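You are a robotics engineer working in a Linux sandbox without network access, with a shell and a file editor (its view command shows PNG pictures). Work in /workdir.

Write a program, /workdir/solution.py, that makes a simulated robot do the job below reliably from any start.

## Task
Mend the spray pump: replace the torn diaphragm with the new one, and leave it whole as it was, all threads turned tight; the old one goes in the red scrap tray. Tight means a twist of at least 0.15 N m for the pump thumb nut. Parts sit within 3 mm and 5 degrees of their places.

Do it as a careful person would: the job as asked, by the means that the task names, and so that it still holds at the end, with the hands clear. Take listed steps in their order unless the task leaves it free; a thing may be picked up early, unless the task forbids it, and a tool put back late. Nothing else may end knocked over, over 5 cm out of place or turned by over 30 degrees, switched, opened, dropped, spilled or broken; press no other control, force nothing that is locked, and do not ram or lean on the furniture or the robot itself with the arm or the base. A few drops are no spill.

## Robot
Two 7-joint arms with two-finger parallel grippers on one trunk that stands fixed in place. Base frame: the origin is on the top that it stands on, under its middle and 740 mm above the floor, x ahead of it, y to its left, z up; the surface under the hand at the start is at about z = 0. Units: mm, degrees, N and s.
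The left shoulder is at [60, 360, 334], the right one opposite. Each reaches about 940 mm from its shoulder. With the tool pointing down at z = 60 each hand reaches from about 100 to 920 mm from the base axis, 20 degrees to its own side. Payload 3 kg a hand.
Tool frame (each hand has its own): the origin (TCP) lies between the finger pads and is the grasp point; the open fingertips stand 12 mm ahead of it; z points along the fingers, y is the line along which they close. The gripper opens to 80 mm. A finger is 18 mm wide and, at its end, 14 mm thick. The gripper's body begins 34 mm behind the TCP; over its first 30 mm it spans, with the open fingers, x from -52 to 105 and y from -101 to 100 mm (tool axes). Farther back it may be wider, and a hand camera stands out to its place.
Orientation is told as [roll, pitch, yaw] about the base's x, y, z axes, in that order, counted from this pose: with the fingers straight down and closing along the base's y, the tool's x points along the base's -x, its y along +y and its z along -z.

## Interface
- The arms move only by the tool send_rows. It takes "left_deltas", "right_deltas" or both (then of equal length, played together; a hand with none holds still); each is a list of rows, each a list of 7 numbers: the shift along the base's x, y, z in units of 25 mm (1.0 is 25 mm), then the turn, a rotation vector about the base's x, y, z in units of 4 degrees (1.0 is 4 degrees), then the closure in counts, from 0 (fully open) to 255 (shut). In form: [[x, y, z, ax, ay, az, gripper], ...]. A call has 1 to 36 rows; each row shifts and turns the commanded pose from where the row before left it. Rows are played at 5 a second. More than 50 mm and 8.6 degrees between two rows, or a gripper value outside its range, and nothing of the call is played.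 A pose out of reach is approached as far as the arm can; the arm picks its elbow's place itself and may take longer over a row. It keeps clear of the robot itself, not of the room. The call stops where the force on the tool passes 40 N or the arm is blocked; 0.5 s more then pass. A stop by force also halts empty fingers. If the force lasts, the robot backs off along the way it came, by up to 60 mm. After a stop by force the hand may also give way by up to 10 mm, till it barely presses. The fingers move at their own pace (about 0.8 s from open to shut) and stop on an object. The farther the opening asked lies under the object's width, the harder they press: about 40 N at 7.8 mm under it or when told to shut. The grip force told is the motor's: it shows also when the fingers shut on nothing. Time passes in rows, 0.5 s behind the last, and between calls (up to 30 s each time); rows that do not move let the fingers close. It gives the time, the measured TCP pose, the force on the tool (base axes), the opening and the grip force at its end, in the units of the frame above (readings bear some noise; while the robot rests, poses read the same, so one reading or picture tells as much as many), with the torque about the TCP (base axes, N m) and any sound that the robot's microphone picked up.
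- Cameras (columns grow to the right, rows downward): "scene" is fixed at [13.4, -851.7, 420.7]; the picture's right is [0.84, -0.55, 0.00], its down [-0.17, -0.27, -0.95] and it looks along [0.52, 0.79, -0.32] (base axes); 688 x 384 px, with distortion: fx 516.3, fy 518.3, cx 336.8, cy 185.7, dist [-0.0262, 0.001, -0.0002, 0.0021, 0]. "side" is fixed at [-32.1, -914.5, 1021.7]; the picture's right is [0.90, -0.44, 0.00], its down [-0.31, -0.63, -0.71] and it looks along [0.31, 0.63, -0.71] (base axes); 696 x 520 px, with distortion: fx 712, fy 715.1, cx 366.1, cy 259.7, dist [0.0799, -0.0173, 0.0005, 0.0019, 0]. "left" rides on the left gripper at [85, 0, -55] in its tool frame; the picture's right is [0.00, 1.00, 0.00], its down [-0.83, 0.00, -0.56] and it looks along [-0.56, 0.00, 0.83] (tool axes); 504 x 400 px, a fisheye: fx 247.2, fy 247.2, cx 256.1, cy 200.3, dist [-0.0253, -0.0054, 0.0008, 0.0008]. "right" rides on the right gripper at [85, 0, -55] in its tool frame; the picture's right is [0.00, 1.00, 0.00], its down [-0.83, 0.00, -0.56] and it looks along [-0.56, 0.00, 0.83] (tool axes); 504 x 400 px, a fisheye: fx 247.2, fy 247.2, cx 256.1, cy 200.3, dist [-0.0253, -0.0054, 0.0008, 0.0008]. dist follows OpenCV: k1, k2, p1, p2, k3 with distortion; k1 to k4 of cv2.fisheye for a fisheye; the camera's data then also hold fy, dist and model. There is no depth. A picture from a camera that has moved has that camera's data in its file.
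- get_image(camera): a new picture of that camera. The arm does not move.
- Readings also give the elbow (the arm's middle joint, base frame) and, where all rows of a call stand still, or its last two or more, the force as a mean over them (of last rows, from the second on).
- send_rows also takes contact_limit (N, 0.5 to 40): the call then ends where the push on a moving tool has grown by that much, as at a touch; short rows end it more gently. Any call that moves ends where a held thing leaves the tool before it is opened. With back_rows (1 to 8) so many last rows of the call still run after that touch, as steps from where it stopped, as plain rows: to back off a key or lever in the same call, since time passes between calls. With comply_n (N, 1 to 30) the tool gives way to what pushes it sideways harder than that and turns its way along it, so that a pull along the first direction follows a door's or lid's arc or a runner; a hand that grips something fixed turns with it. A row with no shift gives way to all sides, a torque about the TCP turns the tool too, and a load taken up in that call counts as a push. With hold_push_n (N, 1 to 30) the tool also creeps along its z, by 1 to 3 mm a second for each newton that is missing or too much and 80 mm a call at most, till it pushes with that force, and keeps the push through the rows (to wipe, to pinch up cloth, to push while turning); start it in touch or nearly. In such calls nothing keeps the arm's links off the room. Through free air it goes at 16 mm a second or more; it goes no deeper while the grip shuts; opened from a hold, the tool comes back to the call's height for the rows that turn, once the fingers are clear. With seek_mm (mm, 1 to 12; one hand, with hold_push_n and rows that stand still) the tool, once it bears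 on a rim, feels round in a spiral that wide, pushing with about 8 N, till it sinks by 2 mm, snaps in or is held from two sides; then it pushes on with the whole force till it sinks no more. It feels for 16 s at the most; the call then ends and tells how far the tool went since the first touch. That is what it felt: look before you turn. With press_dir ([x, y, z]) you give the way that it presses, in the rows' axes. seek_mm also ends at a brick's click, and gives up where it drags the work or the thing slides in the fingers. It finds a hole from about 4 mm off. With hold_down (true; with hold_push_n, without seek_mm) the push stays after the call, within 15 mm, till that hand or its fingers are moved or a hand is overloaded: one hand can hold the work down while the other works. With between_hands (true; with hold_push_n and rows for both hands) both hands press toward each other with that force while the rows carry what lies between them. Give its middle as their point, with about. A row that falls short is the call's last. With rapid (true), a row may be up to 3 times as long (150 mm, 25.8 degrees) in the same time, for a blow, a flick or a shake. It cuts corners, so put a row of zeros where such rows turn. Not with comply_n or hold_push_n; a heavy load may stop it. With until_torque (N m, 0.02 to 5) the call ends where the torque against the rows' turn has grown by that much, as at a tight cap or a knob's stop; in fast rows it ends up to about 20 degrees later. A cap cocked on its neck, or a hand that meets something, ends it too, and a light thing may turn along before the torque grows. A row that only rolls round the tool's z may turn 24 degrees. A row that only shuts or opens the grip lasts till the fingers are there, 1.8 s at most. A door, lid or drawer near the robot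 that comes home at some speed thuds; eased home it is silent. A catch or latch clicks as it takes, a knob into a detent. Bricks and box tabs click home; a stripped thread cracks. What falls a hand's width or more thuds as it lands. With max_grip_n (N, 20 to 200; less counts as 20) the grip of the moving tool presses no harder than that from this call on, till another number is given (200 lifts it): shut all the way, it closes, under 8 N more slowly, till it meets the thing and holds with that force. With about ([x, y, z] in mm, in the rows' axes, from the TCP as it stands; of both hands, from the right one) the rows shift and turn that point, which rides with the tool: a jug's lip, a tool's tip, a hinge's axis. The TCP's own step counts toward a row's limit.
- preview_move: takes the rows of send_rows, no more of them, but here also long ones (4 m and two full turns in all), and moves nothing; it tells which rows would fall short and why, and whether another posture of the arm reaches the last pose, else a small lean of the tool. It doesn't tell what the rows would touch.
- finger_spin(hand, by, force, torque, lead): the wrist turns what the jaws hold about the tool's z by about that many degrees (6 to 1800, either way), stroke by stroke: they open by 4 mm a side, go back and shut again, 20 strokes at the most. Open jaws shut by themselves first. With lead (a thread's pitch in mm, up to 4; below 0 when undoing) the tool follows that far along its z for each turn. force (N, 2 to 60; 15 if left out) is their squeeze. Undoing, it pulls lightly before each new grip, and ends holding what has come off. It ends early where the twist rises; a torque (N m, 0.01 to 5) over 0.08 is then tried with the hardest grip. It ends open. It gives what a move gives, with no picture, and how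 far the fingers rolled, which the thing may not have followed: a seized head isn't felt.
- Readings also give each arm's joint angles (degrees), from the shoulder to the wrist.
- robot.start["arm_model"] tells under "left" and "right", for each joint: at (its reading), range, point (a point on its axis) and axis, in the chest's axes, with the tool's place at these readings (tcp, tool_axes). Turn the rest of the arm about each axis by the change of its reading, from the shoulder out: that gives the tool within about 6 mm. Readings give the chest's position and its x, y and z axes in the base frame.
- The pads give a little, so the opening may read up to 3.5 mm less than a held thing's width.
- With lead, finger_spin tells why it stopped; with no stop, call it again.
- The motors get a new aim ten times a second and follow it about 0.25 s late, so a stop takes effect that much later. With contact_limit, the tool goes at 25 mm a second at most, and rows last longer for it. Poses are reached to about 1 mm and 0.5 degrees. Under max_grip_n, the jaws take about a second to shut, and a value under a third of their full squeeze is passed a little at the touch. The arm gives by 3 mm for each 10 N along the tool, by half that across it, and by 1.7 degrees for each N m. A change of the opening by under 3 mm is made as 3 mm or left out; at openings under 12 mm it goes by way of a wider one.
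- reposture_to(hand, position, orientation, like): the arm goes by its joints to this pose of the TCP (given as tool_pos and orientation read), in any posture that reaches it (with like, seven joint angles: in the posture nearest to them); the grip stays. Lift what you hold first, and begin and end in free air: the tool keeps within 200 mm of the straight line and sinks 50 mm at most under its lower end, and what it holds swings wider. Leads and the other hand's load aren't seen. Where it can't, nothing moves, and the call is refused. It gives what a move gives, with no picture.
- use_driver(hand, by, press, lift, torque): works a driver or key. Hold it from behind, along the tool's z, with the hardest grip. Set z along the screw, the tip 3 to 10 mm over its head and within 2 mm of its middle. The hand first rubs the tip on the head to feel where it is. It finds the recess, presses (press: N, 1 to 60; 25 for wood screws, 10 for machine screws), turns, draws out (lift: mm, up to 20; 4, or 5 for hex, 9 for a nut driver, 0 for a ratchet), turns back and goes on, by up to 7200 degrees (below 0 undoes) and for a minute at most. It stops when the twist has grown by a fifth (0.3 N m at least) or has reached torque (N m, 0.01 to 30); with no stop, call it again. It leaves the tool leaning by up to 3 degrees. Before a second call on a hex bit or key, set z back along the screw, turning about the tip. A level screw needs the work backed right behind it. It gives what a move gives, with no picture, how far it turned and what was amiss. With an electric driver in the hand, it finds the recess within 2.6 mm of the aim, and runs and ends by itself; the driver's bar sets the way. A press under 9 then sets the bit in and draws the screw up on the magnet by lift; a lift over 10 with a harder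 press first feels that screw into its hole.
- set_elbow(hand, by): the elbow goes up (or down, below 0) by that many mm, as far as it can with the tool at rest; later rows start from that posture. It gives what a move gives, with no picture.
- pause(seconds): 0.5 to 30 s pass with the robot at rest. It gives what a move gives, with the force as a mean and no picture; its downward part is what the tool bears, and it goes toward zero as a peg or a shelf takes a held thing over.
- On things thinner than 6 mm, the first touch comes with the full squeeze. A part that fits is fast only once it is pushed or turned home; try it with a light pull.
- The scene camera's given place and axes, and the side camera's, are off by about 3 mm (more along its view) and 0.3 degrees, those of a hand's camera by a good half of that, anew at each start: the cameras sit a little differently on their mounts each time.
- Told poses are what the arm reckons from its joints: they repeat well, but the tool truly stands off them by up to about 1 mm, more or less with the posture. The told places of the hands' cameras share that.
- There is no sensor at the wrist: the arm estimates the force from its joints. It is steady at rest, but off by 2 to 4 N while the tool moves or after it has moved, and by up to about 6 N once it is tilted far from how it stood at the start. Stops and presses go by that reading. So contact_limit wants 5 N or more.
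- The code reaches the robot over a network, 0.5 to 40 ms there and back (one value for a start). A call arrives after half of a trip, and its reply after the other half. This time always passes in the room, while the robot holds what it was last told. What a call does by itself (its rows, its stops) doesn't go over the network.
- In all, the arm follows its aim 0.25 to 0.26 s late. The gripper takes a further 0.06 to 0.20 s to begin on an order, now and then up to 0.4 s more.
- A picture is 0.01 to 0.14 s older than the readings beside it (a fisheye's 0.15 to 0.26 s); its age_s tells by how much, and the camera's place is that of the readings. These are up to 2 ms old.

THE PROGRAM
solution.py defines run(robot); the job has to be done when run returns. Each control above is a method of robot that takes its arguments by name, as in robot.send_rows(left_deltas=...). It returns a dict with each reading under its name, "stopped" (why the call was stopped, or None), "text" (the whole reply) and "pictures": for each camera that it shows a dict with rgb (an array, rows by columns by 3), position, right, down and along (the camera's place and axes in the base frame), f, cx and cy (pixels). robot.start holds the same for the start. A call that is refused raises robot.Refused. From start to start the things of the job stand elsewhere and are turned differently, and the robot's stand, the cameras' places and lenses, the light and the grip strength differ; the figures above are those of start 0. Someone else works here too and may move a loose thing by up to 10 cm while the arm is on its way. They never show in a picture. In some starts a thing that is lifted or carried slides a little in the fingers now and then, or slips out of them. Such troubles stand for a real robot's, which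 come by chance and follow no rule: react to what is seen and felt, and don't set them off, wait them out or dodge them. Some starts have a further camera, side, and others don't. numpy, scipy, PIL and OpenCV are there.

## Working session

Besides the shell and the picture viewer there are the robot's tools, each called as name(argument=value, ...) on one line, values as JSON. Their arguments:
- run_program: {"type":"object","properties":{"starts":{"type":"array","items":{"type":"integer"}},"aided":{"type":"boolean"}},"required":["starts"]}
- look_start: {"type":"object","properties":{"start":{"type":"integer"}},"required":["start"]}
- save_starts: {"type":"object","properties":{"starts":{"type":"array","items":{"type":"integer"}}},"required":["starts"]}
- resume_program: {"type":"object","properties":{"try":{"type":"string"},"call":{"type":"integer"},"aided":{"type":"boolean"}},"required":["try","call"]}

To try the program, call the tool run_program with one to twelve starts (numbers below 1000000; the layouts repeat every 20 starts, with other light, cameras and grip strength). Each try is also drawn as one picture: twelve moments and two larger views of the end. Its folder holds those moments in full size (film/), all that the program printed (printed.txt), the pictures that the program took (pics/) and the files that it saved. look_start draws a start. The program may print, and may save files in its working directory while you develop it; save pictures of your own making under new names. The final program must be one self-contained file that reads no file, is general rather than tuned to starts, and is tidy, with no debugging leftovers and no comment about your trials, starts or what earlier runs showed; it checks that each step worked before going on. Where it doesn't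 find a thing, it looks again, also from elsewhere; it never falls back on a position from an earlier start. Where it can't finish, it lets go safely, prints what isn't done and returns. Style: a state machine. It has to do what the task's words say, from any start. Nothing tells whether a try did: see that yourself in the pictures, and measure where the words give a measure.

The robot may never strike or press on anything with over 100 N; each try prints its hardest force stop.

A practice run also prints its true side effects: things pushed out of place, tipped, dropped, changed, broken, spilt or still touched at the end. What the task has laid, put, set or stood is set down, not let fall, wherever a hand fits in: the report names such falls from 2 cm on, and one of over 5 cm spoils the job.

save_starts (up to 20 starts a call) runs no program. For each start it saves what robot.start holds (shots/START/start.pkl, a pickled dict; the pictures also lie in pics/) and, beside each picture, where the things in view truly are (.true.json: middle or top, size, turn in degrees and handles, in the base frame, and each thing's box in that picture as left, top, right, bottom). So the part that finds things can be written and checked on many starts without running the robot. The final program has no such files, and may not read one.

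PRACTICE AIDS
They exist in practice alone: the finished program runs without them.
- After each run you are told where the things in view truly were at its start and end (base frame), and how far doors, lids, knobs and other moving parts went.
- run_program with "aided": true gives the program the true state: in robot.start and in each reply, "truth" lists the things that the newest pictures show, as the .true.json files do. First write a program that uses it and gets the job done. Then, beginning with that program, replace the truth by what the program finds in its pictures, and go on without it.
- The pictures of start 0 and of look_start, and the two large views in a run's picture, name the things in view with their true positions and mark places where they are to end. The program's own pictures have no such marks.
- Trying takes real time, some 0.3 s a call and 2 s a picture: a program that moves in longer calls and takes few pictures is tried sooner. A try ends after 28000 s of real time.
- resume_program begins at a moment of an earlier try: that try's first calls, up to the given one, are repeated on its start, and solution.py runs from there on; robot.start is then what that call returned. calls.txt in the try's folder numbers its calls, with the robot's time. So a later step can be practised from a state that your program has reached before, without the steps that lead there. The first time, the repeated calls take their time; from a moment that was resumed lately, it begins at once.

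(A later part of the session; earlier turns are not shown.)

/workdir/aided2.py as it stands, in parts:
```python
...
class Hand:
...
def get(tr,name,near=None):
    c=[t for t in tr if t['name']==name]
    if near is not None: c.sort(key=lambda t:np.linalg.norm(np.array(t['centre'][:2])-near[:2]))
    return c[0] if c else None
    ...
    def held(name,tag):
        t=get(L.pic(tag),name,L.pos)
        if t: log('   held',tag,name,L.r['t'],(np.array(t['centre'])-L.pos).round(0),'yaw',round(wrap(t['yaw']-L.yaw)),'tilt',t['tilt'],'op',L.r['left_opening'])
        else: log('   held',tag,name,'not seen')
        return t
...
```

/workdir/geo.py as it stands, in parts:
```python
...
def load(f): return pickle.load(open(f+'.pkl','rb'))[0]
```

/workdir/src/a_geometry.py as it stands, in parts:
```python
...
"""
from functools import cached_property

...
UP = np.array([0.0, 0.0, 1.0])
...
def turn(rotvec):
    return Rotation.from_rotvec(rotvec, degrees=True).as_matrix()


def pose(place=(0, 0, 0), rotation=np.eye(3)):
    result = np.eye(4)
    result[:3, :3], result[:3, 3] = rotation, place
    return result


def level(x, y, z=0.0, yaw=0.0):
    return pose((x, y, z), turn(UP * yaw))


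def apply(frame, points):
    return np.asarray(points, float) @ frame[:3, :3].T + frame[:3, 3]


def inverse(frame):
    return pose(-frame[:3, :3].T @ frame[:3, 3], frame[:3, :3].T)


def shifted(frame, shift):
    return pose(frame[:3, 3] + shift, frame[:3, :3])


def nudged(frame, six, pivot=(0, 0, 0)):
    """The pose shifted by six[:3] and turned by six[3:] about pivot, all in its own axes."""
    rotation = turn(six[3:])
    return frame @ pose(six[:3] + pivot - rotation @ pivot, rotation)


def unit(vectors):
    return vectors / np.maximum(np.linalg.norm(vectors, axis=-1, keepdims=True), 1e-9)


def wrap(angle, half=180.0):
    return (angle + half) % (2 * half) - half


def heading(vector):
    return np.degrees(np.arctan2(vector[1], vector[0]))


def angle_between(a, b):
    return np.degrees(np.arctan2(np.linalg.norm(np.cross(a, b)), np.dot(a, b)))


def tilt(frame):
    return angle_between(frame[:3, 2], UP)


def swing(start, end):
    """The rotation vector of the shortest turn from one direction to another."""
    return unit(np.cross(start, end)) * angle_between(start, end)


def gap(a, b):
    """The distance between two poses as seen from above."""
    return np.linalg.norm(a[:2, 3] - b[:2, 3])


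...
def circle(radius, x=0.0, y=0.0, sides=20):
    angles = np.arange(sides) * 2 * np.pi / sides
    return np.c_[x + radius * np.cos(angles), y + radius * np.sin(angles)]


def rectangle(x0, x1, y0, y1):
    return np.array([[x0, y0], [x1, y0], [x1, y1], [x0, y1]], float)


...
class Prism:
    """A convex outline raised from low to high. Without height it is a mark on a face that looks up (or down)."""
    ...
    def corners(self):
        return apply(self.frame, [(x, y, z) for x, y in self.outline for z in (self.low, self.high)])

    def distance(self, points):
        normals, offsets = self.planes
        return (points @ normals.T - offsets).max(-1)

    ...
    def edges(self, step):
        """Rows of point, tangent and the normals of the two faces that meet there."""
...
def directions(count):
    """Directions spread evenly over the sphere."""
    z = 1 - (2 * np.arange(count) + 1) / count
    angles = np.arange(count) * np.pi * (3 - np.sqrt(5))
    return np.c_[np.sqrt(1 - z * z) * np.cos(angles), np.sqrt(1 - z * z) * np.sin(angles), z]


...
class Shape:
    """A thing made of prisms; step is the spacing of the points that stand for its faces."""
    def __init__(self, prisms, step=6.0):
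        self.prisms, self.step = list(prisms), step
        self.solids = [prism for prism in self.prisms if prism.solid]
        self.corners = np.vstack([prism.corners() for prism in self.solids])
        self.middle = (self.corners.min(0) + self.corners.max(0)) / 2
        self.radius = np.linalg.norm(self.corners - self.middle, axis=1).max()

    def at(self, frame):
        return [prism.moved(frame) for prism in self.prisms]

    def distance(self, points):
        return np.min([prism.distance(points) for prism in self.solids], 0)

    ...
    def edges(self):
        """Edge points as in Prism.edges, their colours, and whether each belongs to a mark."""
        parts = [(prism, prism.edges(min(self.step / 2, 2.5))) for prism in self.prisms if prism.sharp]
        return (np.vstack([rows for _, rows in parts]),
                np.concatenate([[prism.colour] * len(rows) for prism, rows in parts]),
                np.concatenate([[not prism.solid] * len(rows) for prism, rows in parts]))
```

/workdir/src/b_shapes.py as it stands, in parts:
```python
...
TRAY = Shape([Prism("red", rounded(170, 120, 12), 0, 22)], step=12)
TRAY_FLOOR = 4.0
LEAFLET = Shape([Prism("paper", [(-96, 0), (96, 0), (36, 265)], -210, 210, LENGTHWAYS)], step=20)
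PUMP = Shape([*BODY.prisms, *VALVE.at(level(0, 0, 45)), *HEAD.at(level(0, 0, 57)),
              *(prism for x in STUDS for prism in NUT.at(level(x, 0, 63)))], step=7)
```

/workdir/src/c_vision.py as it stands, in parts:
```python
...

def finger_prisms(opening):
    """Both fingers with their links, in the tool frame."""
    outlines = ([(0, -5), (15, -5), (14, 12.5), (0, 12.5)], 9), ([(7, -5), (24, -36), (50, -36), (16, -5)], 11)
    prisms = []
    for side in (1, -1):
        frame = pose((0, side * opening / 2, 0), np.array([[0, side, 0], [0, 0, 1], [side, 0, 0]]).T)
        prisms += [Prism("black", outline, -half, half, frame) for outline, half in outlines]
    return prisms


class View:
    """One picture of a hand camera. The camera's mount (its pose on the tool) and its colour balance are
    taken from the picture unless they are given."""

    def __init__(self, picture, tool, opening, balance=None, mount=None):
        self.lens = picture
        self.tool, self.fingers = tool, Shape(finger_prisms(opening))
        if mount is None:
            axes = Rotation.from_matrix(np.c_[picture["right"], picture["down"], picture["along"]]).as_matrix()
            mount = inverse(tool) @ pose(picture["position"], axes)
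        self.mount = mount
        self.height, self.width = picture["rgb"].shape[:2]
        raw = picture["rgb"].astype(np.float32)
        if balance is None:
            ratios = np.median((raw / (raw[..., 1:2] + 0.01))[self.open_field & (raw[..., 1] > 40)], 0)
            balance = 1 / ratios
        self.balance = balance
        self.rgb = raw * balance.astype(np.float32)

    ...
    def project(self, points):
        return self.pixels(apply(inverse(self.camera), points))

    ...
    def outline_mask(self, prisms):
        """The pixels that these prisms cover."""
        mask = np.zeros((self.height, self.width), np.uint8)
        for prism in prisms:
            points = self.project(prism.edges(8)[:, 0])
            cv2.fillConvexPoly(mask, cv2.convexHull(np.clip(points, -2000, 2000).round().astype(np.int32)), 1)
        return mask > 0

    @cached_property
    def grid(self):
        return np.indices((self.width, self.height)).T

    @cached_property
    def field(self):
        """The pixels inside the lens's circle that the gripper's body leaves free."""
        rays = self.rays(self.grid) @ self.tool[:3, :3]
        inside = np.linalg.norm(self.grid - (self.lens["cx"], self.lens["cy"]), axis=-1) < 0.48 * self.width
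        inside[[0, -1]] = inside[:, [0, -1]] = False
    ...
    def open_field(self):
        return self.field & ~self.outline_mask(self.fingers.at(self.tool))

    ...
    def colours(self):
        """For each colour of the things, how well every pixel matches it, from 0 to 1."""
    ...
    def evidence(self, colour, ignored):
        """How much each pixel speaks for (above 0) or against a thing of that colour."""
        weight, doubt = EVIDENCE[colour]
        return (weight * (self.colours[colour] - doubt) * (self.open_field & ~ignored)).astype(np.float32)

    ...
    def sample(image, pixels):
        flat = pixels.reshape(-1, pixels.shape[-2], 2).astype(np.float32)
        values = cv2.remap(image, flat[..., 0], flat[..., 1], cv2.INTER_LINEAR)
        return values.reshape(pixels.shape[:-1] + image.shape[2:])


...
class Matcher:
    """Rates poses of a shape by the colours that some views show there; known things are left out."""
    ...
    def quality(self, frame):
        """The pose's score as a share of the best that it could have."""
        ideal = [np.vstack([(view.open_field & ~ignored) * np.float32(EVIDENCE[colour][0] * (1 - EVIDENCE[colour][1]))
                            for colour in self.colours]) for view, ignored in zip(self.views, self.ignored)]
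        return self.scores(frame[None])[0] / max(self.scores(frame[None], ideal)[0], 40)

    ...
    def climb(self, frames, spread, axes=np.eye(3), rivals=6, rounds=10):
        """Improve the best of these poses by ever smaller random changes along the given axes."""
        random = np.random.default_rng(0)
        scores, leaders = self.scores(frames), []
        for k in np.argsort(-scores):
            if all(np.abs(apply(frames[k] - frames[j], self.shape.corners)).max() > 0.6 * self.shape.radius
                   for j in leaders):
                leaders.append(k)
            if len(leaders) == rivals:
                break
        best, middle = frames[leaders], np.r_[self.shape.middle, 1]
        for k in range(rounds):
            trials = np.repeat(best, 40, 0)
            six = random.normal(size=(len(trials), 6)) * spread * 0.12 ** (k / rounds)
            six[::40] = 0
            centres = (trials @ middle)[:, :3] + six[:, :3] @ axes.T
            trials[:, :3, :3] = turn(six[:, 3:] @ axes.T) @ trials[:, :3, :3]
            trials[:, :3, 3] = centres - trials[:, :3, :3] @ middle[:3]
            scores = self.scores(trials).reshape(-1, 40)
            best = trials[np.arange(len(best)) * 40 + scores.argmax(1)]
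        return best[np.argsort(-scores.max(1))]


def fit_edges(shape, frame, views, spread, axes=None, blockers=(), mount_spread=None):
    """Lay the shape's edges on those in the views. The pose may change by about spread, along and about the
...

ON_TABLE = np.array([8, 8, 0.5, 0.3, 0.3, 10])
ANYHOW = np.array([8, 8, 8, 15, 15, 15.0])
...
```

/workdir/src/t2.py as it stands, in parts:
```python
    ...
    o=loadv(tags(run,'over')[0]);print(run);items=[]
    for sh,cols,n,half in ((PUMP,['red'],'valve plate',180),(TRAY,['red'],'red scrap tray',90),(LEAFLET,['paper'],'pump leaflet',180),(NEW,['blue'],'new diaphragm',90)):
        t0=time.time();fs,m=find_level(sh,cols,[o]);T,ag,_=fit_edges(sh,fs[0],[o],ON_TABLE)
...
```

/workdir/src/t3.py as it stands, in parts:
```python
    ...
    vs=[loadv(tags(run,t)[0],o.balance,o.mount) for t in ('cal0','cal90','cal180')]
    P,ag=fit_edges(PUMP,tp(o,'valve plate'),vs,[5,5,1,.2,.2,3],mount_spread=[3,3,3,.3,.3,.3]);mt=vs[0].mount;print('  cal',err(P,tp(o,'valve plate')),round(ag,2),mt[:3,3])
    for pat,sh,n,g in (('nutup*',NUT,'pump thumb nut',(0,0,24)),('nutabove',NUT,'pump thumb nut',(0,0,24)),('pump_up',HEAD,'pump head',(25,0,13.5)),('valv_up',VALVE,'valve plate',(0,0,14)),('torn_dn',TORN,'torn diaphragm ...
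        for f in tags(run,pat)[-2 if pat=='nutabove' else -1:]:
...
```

View /workdir/v/m.png

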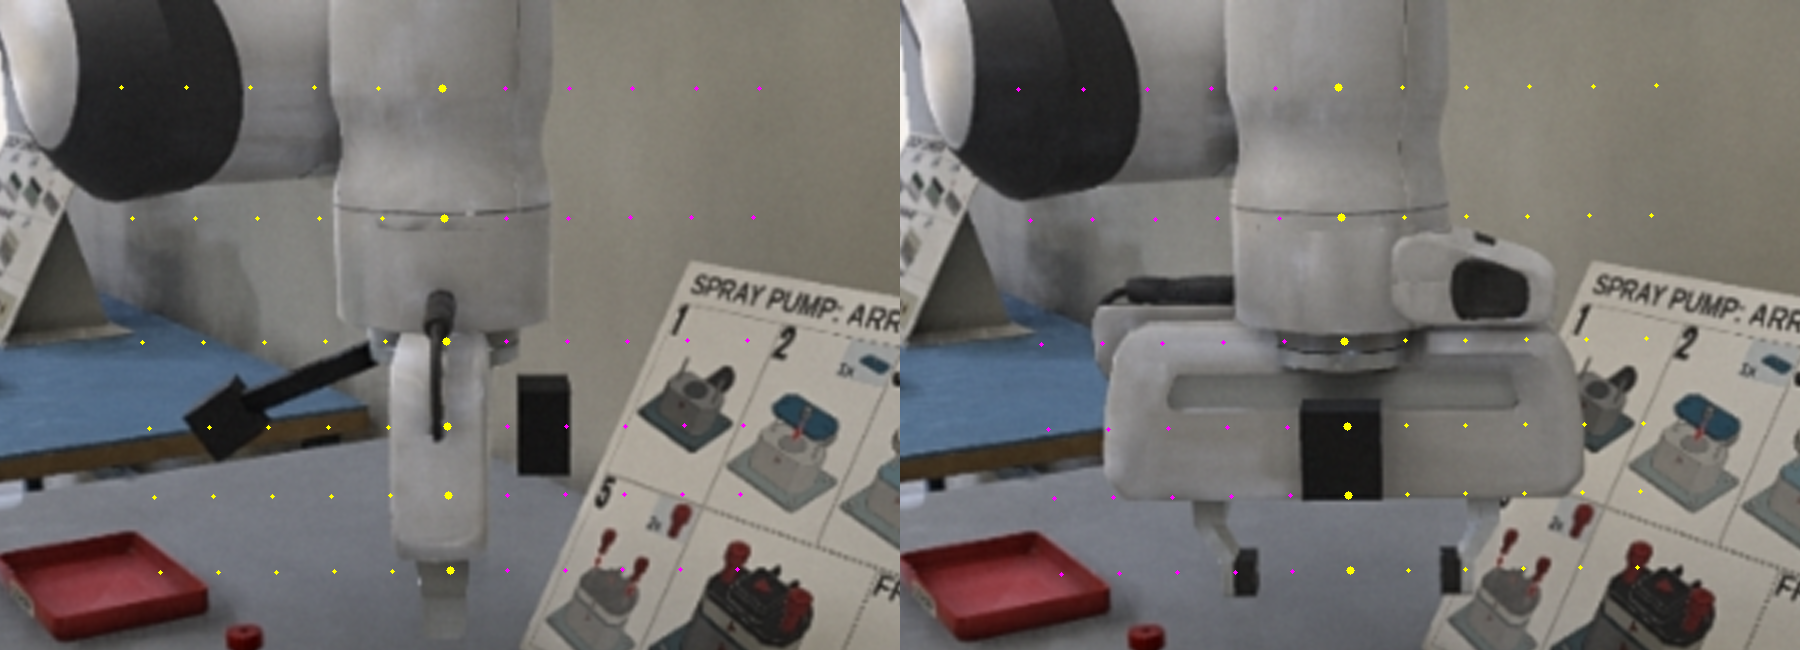

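```bash
cd /workdir/src && python3 - <<'E'
s=open('a_geometry.py').read()
s=s.replace("from functools import cached_property","from functools import cache, cached_property\nfrom itertools import islice")
s=s.replace('''    @cached_property
    def skin(self):''','''    def lowest(self, frame):
        return apply(frame, self.corners)[:, 2].min()

    @cached_property
    def wire(self):
        """Points along the edges of its solids."""
        return np.vstack([self.corners, *(prism.edges(self.step)[:, 0] for prism in self.solids)])

    @cached_property
    def skin(self):''')
s+='''

def clearance(shape, frame, things, enough=50.0):
    """The least room between a shape and some (shape, pose) pairs; more than enough is not told."""
    least = enough
    for other, place in things:
        relative = inverse(place) @ frame
        if np.linalg.norm(apply(relative, shape.middle) - other.middle) < shape.radius + other.radius + least:
            for solids, points in ((other, apply(relative, shape.wire)), (shape, apply(inverse(relative), other.wire))):
                near = ((points > solids.low - least) & (points < solids.high + least)).all(1)
                if near.any():
                    least = min(least, solids.distance(points[near]).min())
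            if least <= -5:
                break
    return least
'''
s=s.replace('''        self.middle = (self.corners.min(0) + self.corners.max(0)) / 2
''','''        self.low, self.high = self.corners.min(0), self.corners.max(0)
        self.middle = (self.low + self.high) / 2
''')
s=s.replace("(points > solids.low - least) & (points < solids.high + least)","(points > solids.low - max(least, 0)) & (points < solids.high + max(least, 0))")
s=s.replace('''                near = ((points > solids.low - max(least, 0)) & (points < solids.high + max(least, 0))).all(1)
''','''                near = np.maximum(solids.low - points, points - solids.high).max(1) < max(least, 0)
''')
open('a_geometry.py','w').write(s)

s=open('b_shapes.py').read()
s=s.replace('''TRAY_FLOOR = 4.0
''','''TRAY_FLOOR = 4.0
TRAY_WALLS = Shape([Prism("red", rectangle(-85, 85, -60, 60), 0, TRAY_FLOOR),
                    *(Prism("red", rectangle(x, x + 7, -60, 60), 0, 22) for x in (-85, 78)),
                    *(Prism("red", rectangle(-85, 85, y, y + 7), 0, 22) for y in (-60, 53))], step=8)
''')
s+='''

# ---------------------------------------------------------------------------- the robot's own shapes

DOWN = np.diag([-1.0, 1.0, -1.0])
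STAND = Shape([Prism("black", circle(55, sides=12), 0, 600),
               *(Prism("white", circle(85, 60, y, 12), 0, 330) for y in (-360, 360))], step=20)
KNUCKLE = Shape([Prism("white", circle(66, sides=12), -62, 62)], step=20)
PALM = Shape([Prism("white", rectangle(-24, 24, -102, 102), -106, -34),
              Prism("black", rectangle(20, 108, -20, 20), -100, -46),
              Prism("black", rectangle(-53, -20, -18, 18), -86, -42),
              Prism("white", circle(92, sides=12), -147, -106),
              Prism("white", circle(48, sides=12), -270, -147)], step=12)


@cache
def fingers(opening):
    """Both fingers at an opening in whole millimetres, in the tool frame."""
    pad, link = [(0, -5), (15, -5), (14, 12.5), (0, 12.5)], [(7, -5), (11, -35), (28, -35), (27, -20), (15, -5)]
    frames = [pose((0, side * opening / 2, 0), np.array([[0, side, 0], [0, 0, 1], [side, 0, 0]]).T) for side in (1, -1)]
    return Shape([Prism("black", outline, -half, half, frame)
                  for frame in frames for outline, half in ((pad, 9), (link, 10.5))], step=3)
'''
open('b_shapes.py','w').write(s)

s=open('c_vision.py').read()
a=s.index('def finger_prisms');b=s.index('class View:')
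s=s[:a]+s[b:]
s=s.replace("Shape(finger_prisms(opening))","fingers(round(opening))")
s=s.replace('''        return self.field & ~self.outline_mask(self.fingers.at(self.tool))''','''        covered = cv2.dilate(self.outline_mask(self.fingers.at(self.tool)).astype(np.uint8), np.ones((5, 5)))
        return self.field & (covered == 0)''')
s=s.replace('''            scores = self.scores(trials).reshape(-1, 40)
''','''            lowest = (trials[:, 2, :3] @ self.shape.corners.T).min(1) + trials[:, 2, 3]
            trials[:, 2, 3] -= np.minimum(lowest, 0)
            scores = self.scores(trials).reshape(-1, 40)
''')
a=s.index('ON_TABLE = ')
s=s[:a]+'''LEVEL = np.array([8, 8, 0.5, 0.3, 0.3, 10])
SEATED = np.array([2, 2, 3, 3, 3, 3.0])
ANYHOW = np.array([8, 8, 8, 15, 15, 15.0])
GRIPPED = np.array([4, 0.7, 4, 2, 8, 4])


def best_fit(shape, frames, views, spread, axes=None, blockers=()):
    """The best edge fit from these poses; the first stands unless another is clearly better."""
    fits = [fit_edges(shape, frame, views, spread, axes, blockers) for frame in frames]
    if not fits:
        return None, 0.0
    return fits[np.argmax([agreeing + 0.03 * (k == 0) for k, (_, agreeing) in enumerate(fits)])]


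def find_level(matcher, colours, blockers=(), z=0.0, frames=None):
    """Where the matcher's shape stands upright at the level z, and how well its edges agree there."""
    shape = matcher.shape
    if frames is None:
        frames = [level(*seed[:2], z, yaw) for seed in matcher.seeds(colours, [z + shape.middle[2]])
                  for yaw in range(0, 360, 15)]
    if not len(frames):
        return None, 0.0
    step = 0.2 * shape.radius
    rivals = matcher.climb(np.array(frames), np.array([step, step, 0, 0, 0, 10]))
    rivals = [frame for frame in rivals if matcher.quality(frame) > 0.15][:4]
    return best_fit(shape, rivals, matcher.views, LEVEL, blockers=blockers)


def find_anyhow(matcher, colours, blockers, may_rest):
    """Where the matcher's shape lies in whatever way, and how well its edges agree there."""
    shape, views = matcher.shape, matcher.views
    seeds = matcher.seeds(colours, np.arange(5, 90, 8))
    if not len(seeds):
        return None, 0.0
    patches = [cv2.blur(sum(view.evidence(colour, ignored) for colour in colours), (5, 5))
               for view, ignored in zip(views, matcher.ignored)]
    support = sum(view.sample(patch, view.project(seeds)[None])[0].clip(-0.3, 1) for view, patch in zip(views, patches))
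    centres = []
    for seed in seeds[np.argsort(-support + 0.002 * seeds[:, 2])]:
        if len(centres) < 8 and all(np.linalg.norm(seed - other) > 0.35 * shape.radius for other in centres):
            centres.append(seed)
    ups = np.vstack([UP, (0.01, 0, -1), directions(40)])
    turns = [turn(swing(UP, up)) @ turn(UP * yaw) for up in ups for yaw in range(0, 360, 30)]
    frames = np.array([pose(centre - rotation @ shape.middle, rotation) for centre in centres for rotation in turns])
    rivals = matcher.climb(frames, np.r_[np.full(3, 0.17 * shape.radius), 14, 14, 14], rivals=14, rounds=16)
    fits = [fit_edges(shape, fit_edges(shape, frame, views, ANYHOW, blockers=blockers)[0], views, ANYHOW,
                      blockers=blockers) for frame in rivals[:8]]
    fits = [(frame, agreeing) for frame, agreeing in fits if may_rest(frame) and matcher.quality(frame) > 0.1]
    return max(fits, key=lambda fit: fit[1] + 0.5 * matcher.quality(fit[0]), default=(None, 0.0))
'''
open('c_vision.py','w').write(s)
E
cat > d_hand.py <<'E'


# ---------------------------------------------------------------------------- moving

class Setback(Exception):
    """A step did not work out."""


def tool_pose(place, yaw, lean=(0, 0, 0)):
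    """The tool pointing down, turned by yaw and then leaned by a rotation vector."""
    return pose(place, turn(lean) @ turn(UP * yaw) @ DOWN)


def backed(tool, distance):
    return shifted(tool, -distance * tool[:3, 2])


class Hand:
    """One arm. Its aim is held as seven numbers: place, lean and a yaw that runs on as the wrist does."""

    def __init__(self, robot, name):
        self.robot, self.name, self.side = robot, name, 1 if name == "left" else -1
        self.shoulder = np.array([60.0, 360.0 * self.side, 334.0])
        self.reading, self.closure = robot.start, 0.0
        self.aim_at_reading()

    @property
    def measured(self):
        rotation = Rotation.from_euler("xyz", self.reading[self.name + "_orientation"], degrees=True).as_matrix()
        return pose(self.reading[self.name + "_tool_pos"], rotation @ DOWN)

    @property
    def opening(self):
        return self.reading[self.name + "_opening"]

    @property
    def tool(self):
        return self.frame(self.aim)

    @staticmethod
    def frame(numbers):
        return tool_pose(numbers[:3], numbers[6], numbers[3:6])

    def easy_yaw(self, place):
        """The yaw that leaves the wrist in the middle of its range there."""
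        return heading(np.asarray(place)[:2] - self.shoulder[:2]) - 45 * self.side

    def numbers(self, tool, roll=0.0):
        lean = swing(UP, -tool[:3, 2])
        near = self.easy_yaw(tool[:3, 3]) + roll
        return np.r_[tool[:3, 3], lean, near + wrap(heading(turn(-lean) @ -tool[:3, 0]) - near)]

    def twist(self, tool):
        """How far this pose takes the wrist from the middle of its range."""
        return abs(self.numbers(tool)[6] - self.easy_yaw(tool[:3, 3]))

    def knuckle(self, tool):
        """About where the wrist's middle is at this pose."""
        inward = unit((self.shoulder - tool[:3, 3] + 207 * tool[:3, 2]) * (1, 1, 0))
        return tool[:3, 3] - 207 * tool[:3, 2] + 88 * turn(swing(UP, -tool[:3, 2])) @ inward

    def may_reach(self, tool, spare=0.0):
        span = np.linalg.norm(self.knuckle(tool) - self.shoulder)
        return 210 + spare < span < 712 - spare and self.twist(tool) < 135 - spare / 2

    def aim_at_reading(self):
        self.aim = self.numbers(self.measured, self.side * (self.reading[self.name + "_joint angles"][6] + 45))
        self.samples = 1

    def rows(self, start, end, count):
        rows, before = [], start
        for k in range(1, count + 1):
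            after = start + (end - start) * k / count
            after[:3] = start[:3] + np.round(after[:3] - start[:3], 1)
            spin = Rotation.from_matrix(self.frame(after)[:3, :3] @ self.frame(before)[:3, :3].T)
            rows.append([*map(float, (after - before)[:3] / 25), *map(float, spin.as_rotvec(degrees=True) / 4),
                         self.closure])
            before = after
        return rows

    def reaches(self, tools):
        """Whether the robot itself finds the way through these poses in reach."""
        points = [self.aim, *map(self.numbers, tools)]
        rows = [row for start, end in zip(points, points[1:])
                for row in self.rows(start, end, 1 + int(np.linalg.norm((end - start)[3:]) / 60))]
        try:
            return "fall short" not in self.robot.preview_move(**{self.name + "_deltas": rows})["text"]
        except self.robot.Refused:
            return False

    def send(self, rows, **limits):
        self.reading = self.robot.send_rows(**{self.name + "_deltas": rows}, **limits)
        return self.reading["stopped"] or ("out of reach" if "out of reach" in self.reading["text"] else None)

    def try_move(self, tool, step=30.0, **limits):
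        """Go straight to a pose. Gives why the arm stopped short of it, or None."""
        end = self.numbers(tool)
        change = end - self.aim
        way, lean = np.linalg.norm(change[:3]), np.linalg.norm(change[3:6])
        if way < 0.05 and lean + abs(change[6]) < 0.02:
            return None
        only_rolls = way < 1 and lean < 0.01 and np.linalg.norm(end[3:6]) < 0.5
        count = int(np.ceil(max(way / step, (lean + abs(change[6])) / (23.5 if only_rolls else 8))))
        rows = self.rows(self.aim, end, count)
        for first in range(0, count, 36):
            stopped = self.send(rows[first:first + 36], **limits)
            if stopped:
                if "as much as was asked" in stopped and lean + abs(change[6]) < 0.02:
                    along = change[:3] / way
                    self.aim[:3] += along * (along @ (self.measured[:3, 3] - self.aim[:3]))
                else:
                    self.aim_at_reading()
                return stopped
        self.aim = np.r_[self.aim[:3] + np.round(change[:3], 1), end[3:]]
        if way > 5 and not limits:
            self.samples = min(self.samples + 1, 10)
            self.aim[:3] += (self.measured[:3, 3] - self.aim[:3]) / self.samples
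        return None

    def move(self, tool, step=30.0, **limits):
        stopped = self.try_move(tool, step, **limits)
        if stopped:
            raise Setback("the arm stopped: " + stopped)

    def jaws(self, opening):
        self.closure = float(np.clip((80 - opening) / 80 * 255, 0, 255))
        if self.send([[0.0] * 6 + [self.closure]], max_grip_n=GRIP_FORCE):
            self.aim_at_reading()

    def picture(self):
        """A picture and the pose that it shows: the camera lags, so the arm has to come to rest first."""
        self.reading = self.robot.pause(seconds=0.5)
        return self.robot.get_image(camera=self.name)["pictures"][self.name], self.measured, self.opening

    def spin(self, **how):
        """Turn what is between the jaws with the wrist. Gives how far it rolled, and why it stopped."""
        self.reading = self.robot.finger_spin(hand=self.name, **how)
        self.aim_at_reading()
        self.closure = float(np.clip((80 - self.opening) / 80 * 255, 0, 255))
        return abs(float(self.reading["fingers rolled"])), self.reading["stopped"] or ""
E
python3 - <<'E'
import re
t=open('/workdir/runs/013_start25/calls.txt').read().split('\n')
print([l[:200] for l in t if 'finger_spin' in l][:2])
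E
grep -rn "fingers rolled" /workdir/runs/00[5-9]*/printed.txt | head -3 | cut -c1-400; grep -n "finger_spin" -A3 /workdir/runs/007_start0/solution.py | head -12 | cut -c1-260
```

```text
['274 410.5 s finger_spin', '278 426.2 s finger_spin']
/workdir/runs/005_start0/printed.txt:2:spin t 457.7 [329.9, -138.2, 99.0] [-0.1, 0.3, 69.8] F [1.3, -2.2, -1.7] T [0.1, 0.1, 0.04] op 20.1 gf 27.5 J [91.8, 28.0, -29.4, 122.9, 24.5, 34.4, 114.5] ['fingers rolled: -160.0', 'strokes: 2', 'stopped: it has come off its thread and is still held']
/workdir/runs/006_start0/printed.txt:14:spin t 616.9 [331.5, -61.6, 102.0] [-0.1, -0.1, -110.1] F [0.1, -2.3, -0.3] T [0.3, -0.08, 0.04] op 0.0 gf 22.9 J ['stops so far: 3, the hardest at 43 N', 'fingers rolled: 200.0', 'strokes: 2', 'stopped: the grip shut on nothing']
/workdir/runs/007_start0/printed.txt:13:spin t 92.5 [329.6, -62.3, 91.4] [0.3, 1.0, 80.5] F [0.8, -2.3, -1.5] T [0.16, -0.04, -0.04] op 34.1 gf 0.1 J ['fingers rolled: -1030.0', 'strokes: 6']
41:        r=s.robot.finger_spin(hand=s.name,**kw);s.state['r']=r;return r
42-def run(robot):
43-    st={'r':robot.start}
44-    A=Arm(robot,'right',st); L=Arm(robot,'left',st)
```

```bash
cd /workdir/src && grep -h "nut on" ../runs/013_start25/log.txt ../runs/012_start1/printed.txt | cut -c1-150; python3 - <<'E'
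s=open('d_hand.py').read()
s=s.replace('''        return abs(float(self.reading["fingers rolled"])), self.reading["stopped"] or ""''','''        rolled = re.search(r"fingers rolled: *-?([\\d.]+)", self.reading["text"])
        return float(rolled[1]) if rolled else 0.0, self.reading["stopped"] or ""''')
s=s.replace("class Setback(Exception):","GRIP_FORCE = 40\n\n\nclass Setback(Exception):")
open('d_hand.py','w').write(s)
s=open('a_geometry.py').read().replace("from functools","import re\nfrom functools",1);open('a_geometry.py','w').write(s)
E
cat > e_bench.py <<'E'


# ---------------------------------------------------------------------------- what lies where

class Part:
    """A loose part. Its place is "pump", "table", "tray", "hand", "astray" (lying anyhow) or "lost".

    hold is the TCP of its usual grip and the width there. pinches are other ways to take it: a point,
    the closing axis (None for any across a round body) and the width. It looks the same after a turn by period.
    """

    def __init__(self, name, shape, colours, seat, period, hold, pinches, place="pump"):
        self.name, self.shape, self.colours, self.seat, self.period = name, shape, colours, seat, period
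        self.hold, self.width = hold
        self.pinches, self.place = pinches, place
        self.pose = None
        self.strokes = 0
        self.firm = 0

    @property
    def thing(self):
        return self.shape, self.pose


def make_parts():
    across, along = (0, 1, 0), (1, 0, 0)
    knob = (0, 0, 16.5), 14.6
    sheet = [((0, 0, 8.5), None, 14.6), *(((x, 0, 1.5), across, 54) for x in (0, -22, 22))]
    nuts = [Part("thumb nut", NUT, ["red"], level(x, 0, 63), 1, ((0, 0, 24.5), 21), [((0, 0, 22.2), None, 21)])
            for x in STUDS]
    head = Part("pump head", HEAD, ["red", "black"], level(0, 0, 57), 360, ((27, 0, 13.7), 54),
                [((-27, 0, 3), across, 54), ((27, 0, 3), across, 54), ((0, 0, 13), along, 45)])
    valve = Part("valve plate", VALVE, ["orange", "green", "white"], level(0, 0, 45), 360, ((0, 0, 14), 54),
                 [*(((x, 0, 6), across, 54) for x in (0, -24, 24)), *(((0, y, 6), UP, 12) for y in (-19, 19))])
    torn = Part("torn diaphragm", TORN, ["brown"], level(0, 0, 42), 180, knob, sheet)
    new = Part("new diaphragm", NEW, ["blue"], level(0, 0, 42), 180, knob, sheet, "lost")
    return nuts, head, valve, torn, new


def wide(width):
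    """The opening for going round something of this width."""
    return round(width + (12 if width > 40 else 18))


def off_route(points, start, end):
    """How far points lie from the straight way between two others."""
    share = np.clip((points - start) @ unit(end - start).T / max(np.linalg.norm(end - start), 1), 0, 1)
    return np.linalg.norm(points - start - share[..., None] * (end - start), axis=-1)


class Bench:
    """The things on the table as last seen, and the plans that follow from them."""

    def __init__(self, hand):
        self.hand = hand
        self.nuts, self.head, self.valve, self.torn, self.new = make_parts()
        self.parts = [*self.nuts, self.head, self.valve, self.torn, self.new]
        self.pump = self.tray = self.leaflet = None
        self.held = self.grasp = None

    def things(self, without=None):
        fixed = [(BODY, self.pump), (TRAY_WALLS, self.tray), (LEAFLET, self.leaflet)]
        loose = [part.thing for part in self.parts if part is not without and part.place not in ("hand", "lost")]
        return [(shape, frame) for shape, frame in fixed + loose if frame is not None]

    def seat(self, part):
        return self.pump @ part.seat

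    def room(self, tool, opening, things):
        """The least room round the hand at this pose."""
        least = 20.0
        for shape, frame in ((fingers(round(opening)), tool), (PALM, tool), (KNUCKLE, pose(self.hand.knuckle(tool)))):
            least = clearance(shape, frame, things, min(least, shape.lowest(frame) + 2))
            if least < 0:
                break
        return least

    def route(self, goal):
        """Up, across and down to the goal, no higher than it takes to pass over everything."""
        hand, things = self.hand, self.things()
        start, end = hand.aim.copy(), hand.numbers(goal)
        way, angle = np.linalg.norm((end - start)[:2]), np.linalg.norm((end - start)[3:])
        if way < 4 and angle < 5:
            return [goal]
        height = min(start[2], end[2])
        if any(part.place == "lost" for part in self.parts):
            height = max(height, 130)
        for share in np.linspace(0, 1, 2 + int(way / 15 + angle / 12)):
            numbers = start + (end - start) * share
            while height < 400:
                numbers[2] = height
                tool = hand.frame(numbers)
                spare = self.room(tool, hand.opening, things) - 10
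                if self.held:
                    carried = tool @ self.grasp
                    spare = min(spare, clearance(self.held.shape, carried, things, 10) - 5,
                                self.held.shape.lowest(carried) - 15)
                if spare >= 0:
                    break
                height += max(2, -spare)
        start[2], end[2] = max(start[2], height), max(end[2], height)
        return [hand.frame(start), hand.frame(end), goal]

    def first_workable(self, tools, opening, margin, without=None, above=None):
        """The first pose that leaves the hand room and that the arm reaches, coming in along the tool or from above."""
        things = [*self.things(without), (STAND, np.eye(4))]

        def approach(tool):
            return backed(tool, 60) if above is None else shifted(tool, UP * above)
        roomy = (tool for tool in tools if self.hand.may_reach(tool)
                 and self.room(tool, opening, things) >= margin and self.room(approach(tool), opening, things) >= margin)
        return next((tool for tool in islice(roomy, 40) if self.hand.reaches([*self.route(approach(tool)), tool])), None)

    def usual_grip(self, part):
        """The grip from straight above that suits the work on the pump, or None."""
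        yaw = heading(part.pose[:3, 0])
        if part.period == 360:
            way = 1 if self.hand.twist(self.pump @ pose(rotation=DOWN)) <= 90 else -1
            tools = [tool_pose(apply(part.pose, np.multiply(part.hold, (way, 1, 1))), yaw + 90 - 90 * way)]
        else:
            place = apply(part.pose, part.hold)
            yaws = ([yaw + turned + extra for extra in (0, -25, 25) for turned in (0, 180)] if part.period == 180
                    else self.hand.easy_yaw(place) + np.array([0, 30, -30, 60, -60, 90, -90, 120, -120]))
            tools = [tool_pose(place, each) for each in yaws]
            tools.sort(key=lambda tool: self.hand.twist(tool) > 100)
        return self.first_workable(tools, wide(part.width), 2, part)

    def righted(self, grasp, slant):
        """The hand's turn that holds a part upright but for slant, toward the way it hangs in a plumb hand."""
        needed = swing(grasp[:3, 2], -UP)
        return pose(rotation=DOWN @ turn(unit(needed) * max(0, np.linalg.norm(needed) - slant)))

    def set_down(self, part, grasp, opening):
        """The hand's pose that sets a part on the table at the origin as upright as the hand can, and the slant left."""
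        for slant in range(0, 185, 5):
            tool = self.righted(grasp, slant)
            middle = apply(tool @ grasp, part.shape.middle)
            tool = shifted(tool, -np.r_[middle[:2], part.shape.lowest(tool @ grasp)])
            if tilt(tool @ pose(rotation=DOWN)) < 80 and PALM.lowest(tool) > 5 and fingers(opening).lowest(tool) > -1:
                break
        return tool, slant

    def any_grip(self, part):
        """The grip, however slanted, after which the part can be set down most upright; and the width there."""
        choices = []
        for rank, (point, axis, width) in enumerate(part.pinches):
            centre, own = apply(part.pose, point), part.pose[:3, 2]
            if axis is None:
                flat = unit(np.cross(own, UP + (1e-4, 0, 0)))
                axes = [turn(own * angle) @ flat for angle in range(0, 360, 15)]
            else:
                axes = [way * part.pose[:3, :3] @ axis for way in (1, -1)]
            for closing in axes:
                plumb = unit(closing * closing[2] - UP)
                for pitch in range(-45, 46, 5) if abs(closing[2]) < 0.7 else ():
                    forward = turn(closing * pitch) @ plumb
                    rotation = np.c_[np.cross(closing, forward), closing, forward]
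                    for depth in (3, 6, 8.5, 11):
                        tool = pose(centre - depth * forward, rotation)
                        if (fingers(wide(width)).lowest(tool) > 0.8 and PALM.lowest(tool) > 5
                                and self.hand.may_reach(tool)):
                            slant = self.set_down(part, inverse(tool) @ part.pose, wide(width))[1]
                            askew = 90 - abs(90 - angle_between(forward, own))
                            cost = (3 * slant + 0.3 * angle_between(forward, -UP) + 0.3 * askew + 1.5 * depth + 3 * rank
                                    + 40 * (part.period == 180 and width > 40) + 0.1 * self.hand.twist(tool))
                            choices.append((cost, tool, width))
        choices.sort(key=lambda choice: choice[0])
        things, previews = [*self.things(part), (STAND, np.eye(4))], 0
        for _, tool, width in choices:
            if previews < 40 and all(self.room(backed(tool, back), wide(width), things) >= 2
                                     and self.room(backed(tool, back), wide(width), [part.thing]) >= 1.5
                                     for back in (0, 10, 30, 60)):
                previews += 1
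                if self.hand.reaches([*self.route(backed(tool, 60)), tool]):
                    return tool, width
        return None, None

    def parking(self, opening):
        """The hand's pose that sets the held part on a free spot near the pump, off the ways of the others."""
        part, things = self.held, [*self.things(), (STAND, np.eye(4))]
        tool, slant = self.set_down(part, self.grasp, opening)
        home = self.pump[:2, 3]
        spots = home + 15 * (np.indices((49, 49)).reshape(2, -1).T - 24)
        spots = spots[spots[:, 0] > 100]
        costs = np.linalg.norm(spots - home, axis=1)
        ends = [other.pose[:2, 3] for other in self.parts if other.place == "table"]
        for end in ends + [self.tray[:2, 3]] * (self.torn.place != "tray"):
            costs += 1.5 * np.maximum(0, 60 - off_route(spots, home, end))
        for end in ends:
            costs += 1.5 * np.maximum(0, 60 - np.array([off_route(end, home, spot) for spot in spots]))
        usual = heading(self.pump[:3, 0]) - heading((tool @ self.grasp)[:3, 0])
        choices = sorted((cost + 0.7 * abs(wrap(extra, part.period / 2)) + 0.01 * abs(extra), k, usual + extra)
                         for k, cost in enumerate(costs) for extra in range(-180, 180, 30))
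        margin = 38 if slant < 20 else 60

        def free(goal):
            return (self.hand.may_reach(goal, 40)
                    and clearance(part.shape, goal @ self.grasp, things, margin) >= margin
                    and self.room(shifted(goal, UP * 12), opening + 10, things) >= 12)
        goals = (level(*spots[k], 0, yaw) @ tool for _, k, yaw in choices)
        return self.first_workable(filter(free, goals), opening, 0, above=25)

    def tray_spot(self, opening):
        """The hand's pose that lays the held part in the tray; the hand leans if the tray is too near its shoulder."""
        shape, outward = self.held.shape, unit((self.tray[:3, 3] - self.hand.shoulder) * (1, 1, 0))
        offsets = sorted(((x, y) for x in (0, -18, 18) for y in (0, -14, 14)), key=np.linalg.norm)
        tools = []
        for lean in (0, 6, 12, 18):
            for x, y in offsets:
                for yaw in (0, 180):
                    laid = self.tray @ level(x, y, 0, yaw)
                    laid[:3, :3] = turn(np.cross(UP, outward) * lean) @ laid[:3, :3]
                    laid[2, 3] += self.tray[2, 3] + TRAY_FLOOR - shape.lowest(laid)
                    tools.append(laid @ inverse(self.grasp))
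        tools.sort(key=lambda tool: not self.hand.may_reach(tool, 20))
        return self.first_workable(tools, opening, -1, above=35)

    def viewpoints(self, spot, height, count):
        """Up to count poses from which the camera sees a spot from different sides."""
        hand, found = self.hand, []
        outward = spot[:2] - hand.shoulder[:2]
        place = np.r_[hand.shoulder[:2] + unit(outward) * np.clip(np.linalg.norm(outward), 330, 720), height]
        for roll in (0, -110, 110, -55, 55)[:count]:
            yaw = hand.easy_yaw(place) + roll
            tools = (tool_pose(place + shift, yaw) for shift in (
                (0, 0, 0), (-50, 0, 20), (60, 30, 0), (0, 70, 0), (-60, 0, 120), (110, 80, 40)))
            found.append(self.first_workable(tools, 80, 15, above=0))
        return sorted((tool for tool in found if tool is not None), key=lambda tool: -hand.numbers(tool)[6])

    def is_seated(self, part, frame):
        """Whether this pose is the part's place on the pump; a nut may stand anywhere up its stud."""
        offset = inverse(self.seat(part)) @ frame
        high, slack = (9, 12) if part in self.nuts else (2.5, 3.5)
        return (np.linalg.norm(offset[:2, 3]) < 2.5 and -3 < offset[2, 3] < high and tilt(offset) < slack
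                and abs(wrap(heading(offset[:3, 0]), part.period / 2)) < 4)

    def in_tray(self, part):
        corners = apply(inverse(self.tray) @ part.pose, part.shape.corners)
        return bool((np.abs(corners[:, :2]) < (83, 58)).all())

    def may_rest(self, part, frame):
        """Whether the part could lie like this: on something, and not inside anything."""
        room = min(clearance(part.shape, frame, self.things(part)), part.shape.lowest(frame))
        return room > -4 and (room < 5 or sum(other.place == "lost" for other in self.parts) > 1)

    def matcher(self, part, views):
        """A matcher for the part that overlooks known things of its colours."""
        known = [(LEAFLET, self.leaflet)]
        if "red" in part.colours:
            known += [(TRAY, self.tray), *(nut.thing for nut in self.nuts if nut is not part and nut.place != "lost")]
        return Matcher(part.shape, views, [thing for thing in known if thing[1] is not None])

    def see_seated(self, part, views):
        """Whether the views show the part on its seat; if so, that is noted."""
        seat = self.seat(part)
        starts = [shifted(seat, UP * z) for z in ((0, 3, 6) if part in self.nuts else (0,))]
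        frame, agreeing = best_fit(part.shape, starts, views, SEATED, blockers=self.things(part))
        seated = agreeing > 0.5 and self.is_seated(part, frame) and self.matcher(part, views).quality(frame) > -0.2
        if seated:
            part.pose, part.place = frame if part in self.nuts else seat, "pump"
        return seated

    def see_unmoved(self, part, views):
        """Whether the views show the part about where it was; if so, its pose is brought up to date."""
        spread = LEVEL if part.place != "astray" else np.array([1.5, 1.5, 1.5, 3, 3, 3])
        start = part.pose if part.place != "table" else level(*part.pose[:2, 3], 0, heading(part.pose[:3, 0]))
        frame, agreeing = fit_edges(part.shape, start, views, spread, blockers=self.things(part))
        unmoved = agreeing > (0.6 if part.place == "table" else 0.4)
        if unmoved:
            part.pose = frame
        return unmoved

    def see_level(self, part, views):
        """Whether the views show the part upright on the table; if so, that is noted."""
        frame, agreeing = find_level(self.matcher(part, views), part.colours, self.things(part))
        found = agreeing > 0.65 and tilt(frame) < 2.5 and abs(frame[2, 3]) < 3 and self.may_rest(part, frame)
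        if found:
            part.pose, part.place = frame, "table"
        return found

    def see_anyhow(self, part, views):
        """Whether the views show the part at all; if so, that is noted."""
        if self.see_seated(part, views):
            return True
        frame, agreeing = find_anyhow(self.matcher(part, views), part.colours, self.things(part),
                                      lambda each: self.may_rest(part, each))
        if agreeing < 0.4 or (tilt(frame) < 5 and abs(frame[2, 3]) < 3.5):
            if self.see_level(part, views):
                return True
        if agreeing >= 0.4:
            part.pose, part.place = frame, "astray"
        return agreeing >= 0.4
E
cat > f_job.py <<'E'


# ---------------------------------------------------------------------------- the job

LOOKOUTS = [(330, 60, 0), (330, -200, 0), (400, 260, -45), (300, -60, -150), (380, -280, -100), (330, 100, -120)]
NUT_GRIP_HEIGHT = 91.5
STROKE = 240
THREAD_STROKES = 8
TIGHT_TORQUE = 0.3
MOST_SETBACKS = 30


class Mender:
    """The state machine. Each state is a method that gives the next state, or None at the end."""

    def __init__(self, robot):
        self.robot = robot
        self.hand = Hand(robot, "left")
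        self.bench = Bench(self.hand)
        self.balance = self.mount = self.part = None
        self.setbacks = 0

    def run(self):
        state = self.make_room
        while state:
            try:
                state = state()
            except (Setback, self.robot.Refused) as trouble:
                print(f"{state.__name__}, {self.part.name if self.part else 'pump'}: {trouble}")
                self.setbacks += 1
                state = self.regroup if self.setbacks < MOST_SETBACKS else self.give_up

    # ------------------------------------------------------------------ small steps

    def look(self):
        view = View(*self.hand.picture(), self.balance, self.mount)
        self.balance, self.mount = view.balance, view.mount
        return view

    def look_from(self, tools):
        views = []
        for tool in tools:
            self.go(tool)
            views.append(self.look())
        return views

    def check_held(self, stopped=None):
        bench = self.bench
        if bench.held and (self.hand.opening < self.width - 6 or "left the tool" in (stopped or "")):
            part = bench.held
            part.pose, part.place, bench.held = self.hand.measured @ bench.grasp, "lost", None
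            raise Setback("it slipped out of the fingers")

    def touch(self, tool, force, step=2.0):
        """Move gently toward a pose. Gives whether something stopped the hand."""
        stopped = self.hand.try_move(tool, step, contact_limit=force)
        self.check_held(stopped)
        return bool(stopped)

    def go(self, goal):
        for tool in self.bench.route(goal):
            stopped = self.hand.try_move(tool, 20 if self.bench.held else 35)
            self.check_held(stopped)
            if stopped:
                raise Setback("the arm stopped: " + stopped)

    def close_in(self, tool):
        if self.touch(tool, 9, 5) and np.linalg.norm(self.hand.measured[:3, 3] - tool[:3, 3]) > 2:
            raise Setback("the fingers met something on the way in")

    def shut_on(self, part, width):
        self.hand.jaws(0)
        if abs(self.hand.opening - width) > 5:
            raise Setback(f"the jaws shut to {self.hand.opening:.0f} mm instead of {width:.0f} mm")
        self.width = width

    def take(self, part):
        """Count the part between the shut jaws as held, lift it free and see how it sits."""
        bench, hand = self.bench, self.hand
        bench.held, bench.grasp, part.place = part, inverse(hand.measured) @ part.pose, "hand"
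        lowest = part.shape.lowest(part.pose)
        rise = STUD_TOP + 6 - lowest if gap(part.pose, bench.pump) < 60 else 25
        if self.touch(shifted(hand.tool, UP * max(rise, 5)), 18, 5):
            raise Setback("it catches on something")
        self.study_grasp()

    def study_grasp(self):
        """Measure how the held part sits in the fingers. Gives whether the picture was clear."""
        bench, view = self.bench, self.look()
        self.check_held()
        shape = bench.held.shape
        pitched = [nudged(view.tool, np.array([0, 0, 0, 0, pitch, 0]), UP * 3) @ bench.grasp
                   for pitch in (0, -6, 6, -15, 15, -30, 30, -45, 45)]
        spread = np.array([3, 0, 3, 0, 6, 8 * (bench.held.period == 180)])
        matched = Matcher(shape, [view]).climb(np.array(pitched), spread, view.tool[:3, :3], rivals=3)
        frame, agreeing = best_fit(shape, [*pitched, *matched], [view], GRIPPED, view.tool)
        if agreeing > 0.45:
            bench.grasp = inverse(view.tool) @ frame
        return agreeing > 0.6

    def pick(self, part):
        """Take a part in its usual grip, or in any if it has to be moved first. Gives whether it is the usual one."""
        bench, hand = self.bench, self.hand
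        for attempt in range(5):
            tool, width = bench.usual_grip(part) if part.place != "astray" else None, part.width
            usual = tool is not None
            if not usual:
                tool, width = bench.any_grip(part)
            if tool is None:
                raise Setback("there is no way to take hold of it")
            above = backed(tool, 60)
            if attempt and np.abs(apply(above - hand.tool, PALM.corners)).max() < 15:
                break
            hand.jaws(wide(width))
            self.go(above)
            views = [self.look()]
            if not (bench.see_seated(part, views) if part.place == "pump" else bench.see_unmoved(part, views)
                    or part.place == "table" and bench.see_level(part, views)):
                raise Setback("it is not where it was")
        hand.jaws(wide(width))
        self.go(above)
        self.close_in(tool)
        if part.place == "table":
            before = part.pose
            if not bench.see_unmoved(part, [self.look()]) or gap(before, part.pose) > 3:
                raise Setback("it was moved as the hand came")
        self.shut_on(part, width)
        self.take(part)
        return usual

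    def let_go(self, place):
        bench, hand = self.bench, self.hand
        part = bench.held
        part.pose, part.place, bench.held = hand.measured @ bench.grasp, place, None
        hand.jaws(wide(self.width))
        self.touch(backed(hand.tool, 60), 20, 5)

    def lay(self, plan, above):
        """Carry the held part to where plan says, and lower it until it bears on what is below."""
        opening = wide(self.width)
        for attempt in range(4):
            tool = plan(opening)
            if tool is None:
                raise Setback("there is no room to set it down")
            if attempt and np.abs(apply(shifted(tool, UP * above) - self.hand.tool, PALM.corners)).max() < 25:
                break
            self.go(shifted(tool, UP * above))
            self.study_grasp()
        self.go(shifted(tool, UP * above))
        self.touch(shifted(tool, -UP * 4), 6)
        return self.hand.measured[2, 3] - tool[2, 3]

    def park(self):
        """Set the held part down on the table, and see that it stays there."""
        bench, part = self.bench, self.bench.held
        self.lay(bench.parking, 20)
        upright = tilt(self.hand.measured @ bench.grasp) < 15
        self.let_go("table" if upright else "lost")
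        if upright and not bench.see_unmoved(part, [self.look()]):
            part.place = "lost"

    def see_tray(self):
        bench, view = self.bench, self.look()
        hidden = [(bench.held.shape, view.tool @ bench.grasp)] if bench.held else []
        frame, agreeing = fit_edges(TRAY, bench.tray, [view], LEVEL, blockers=hidden)
        if agreeing < 0.4:
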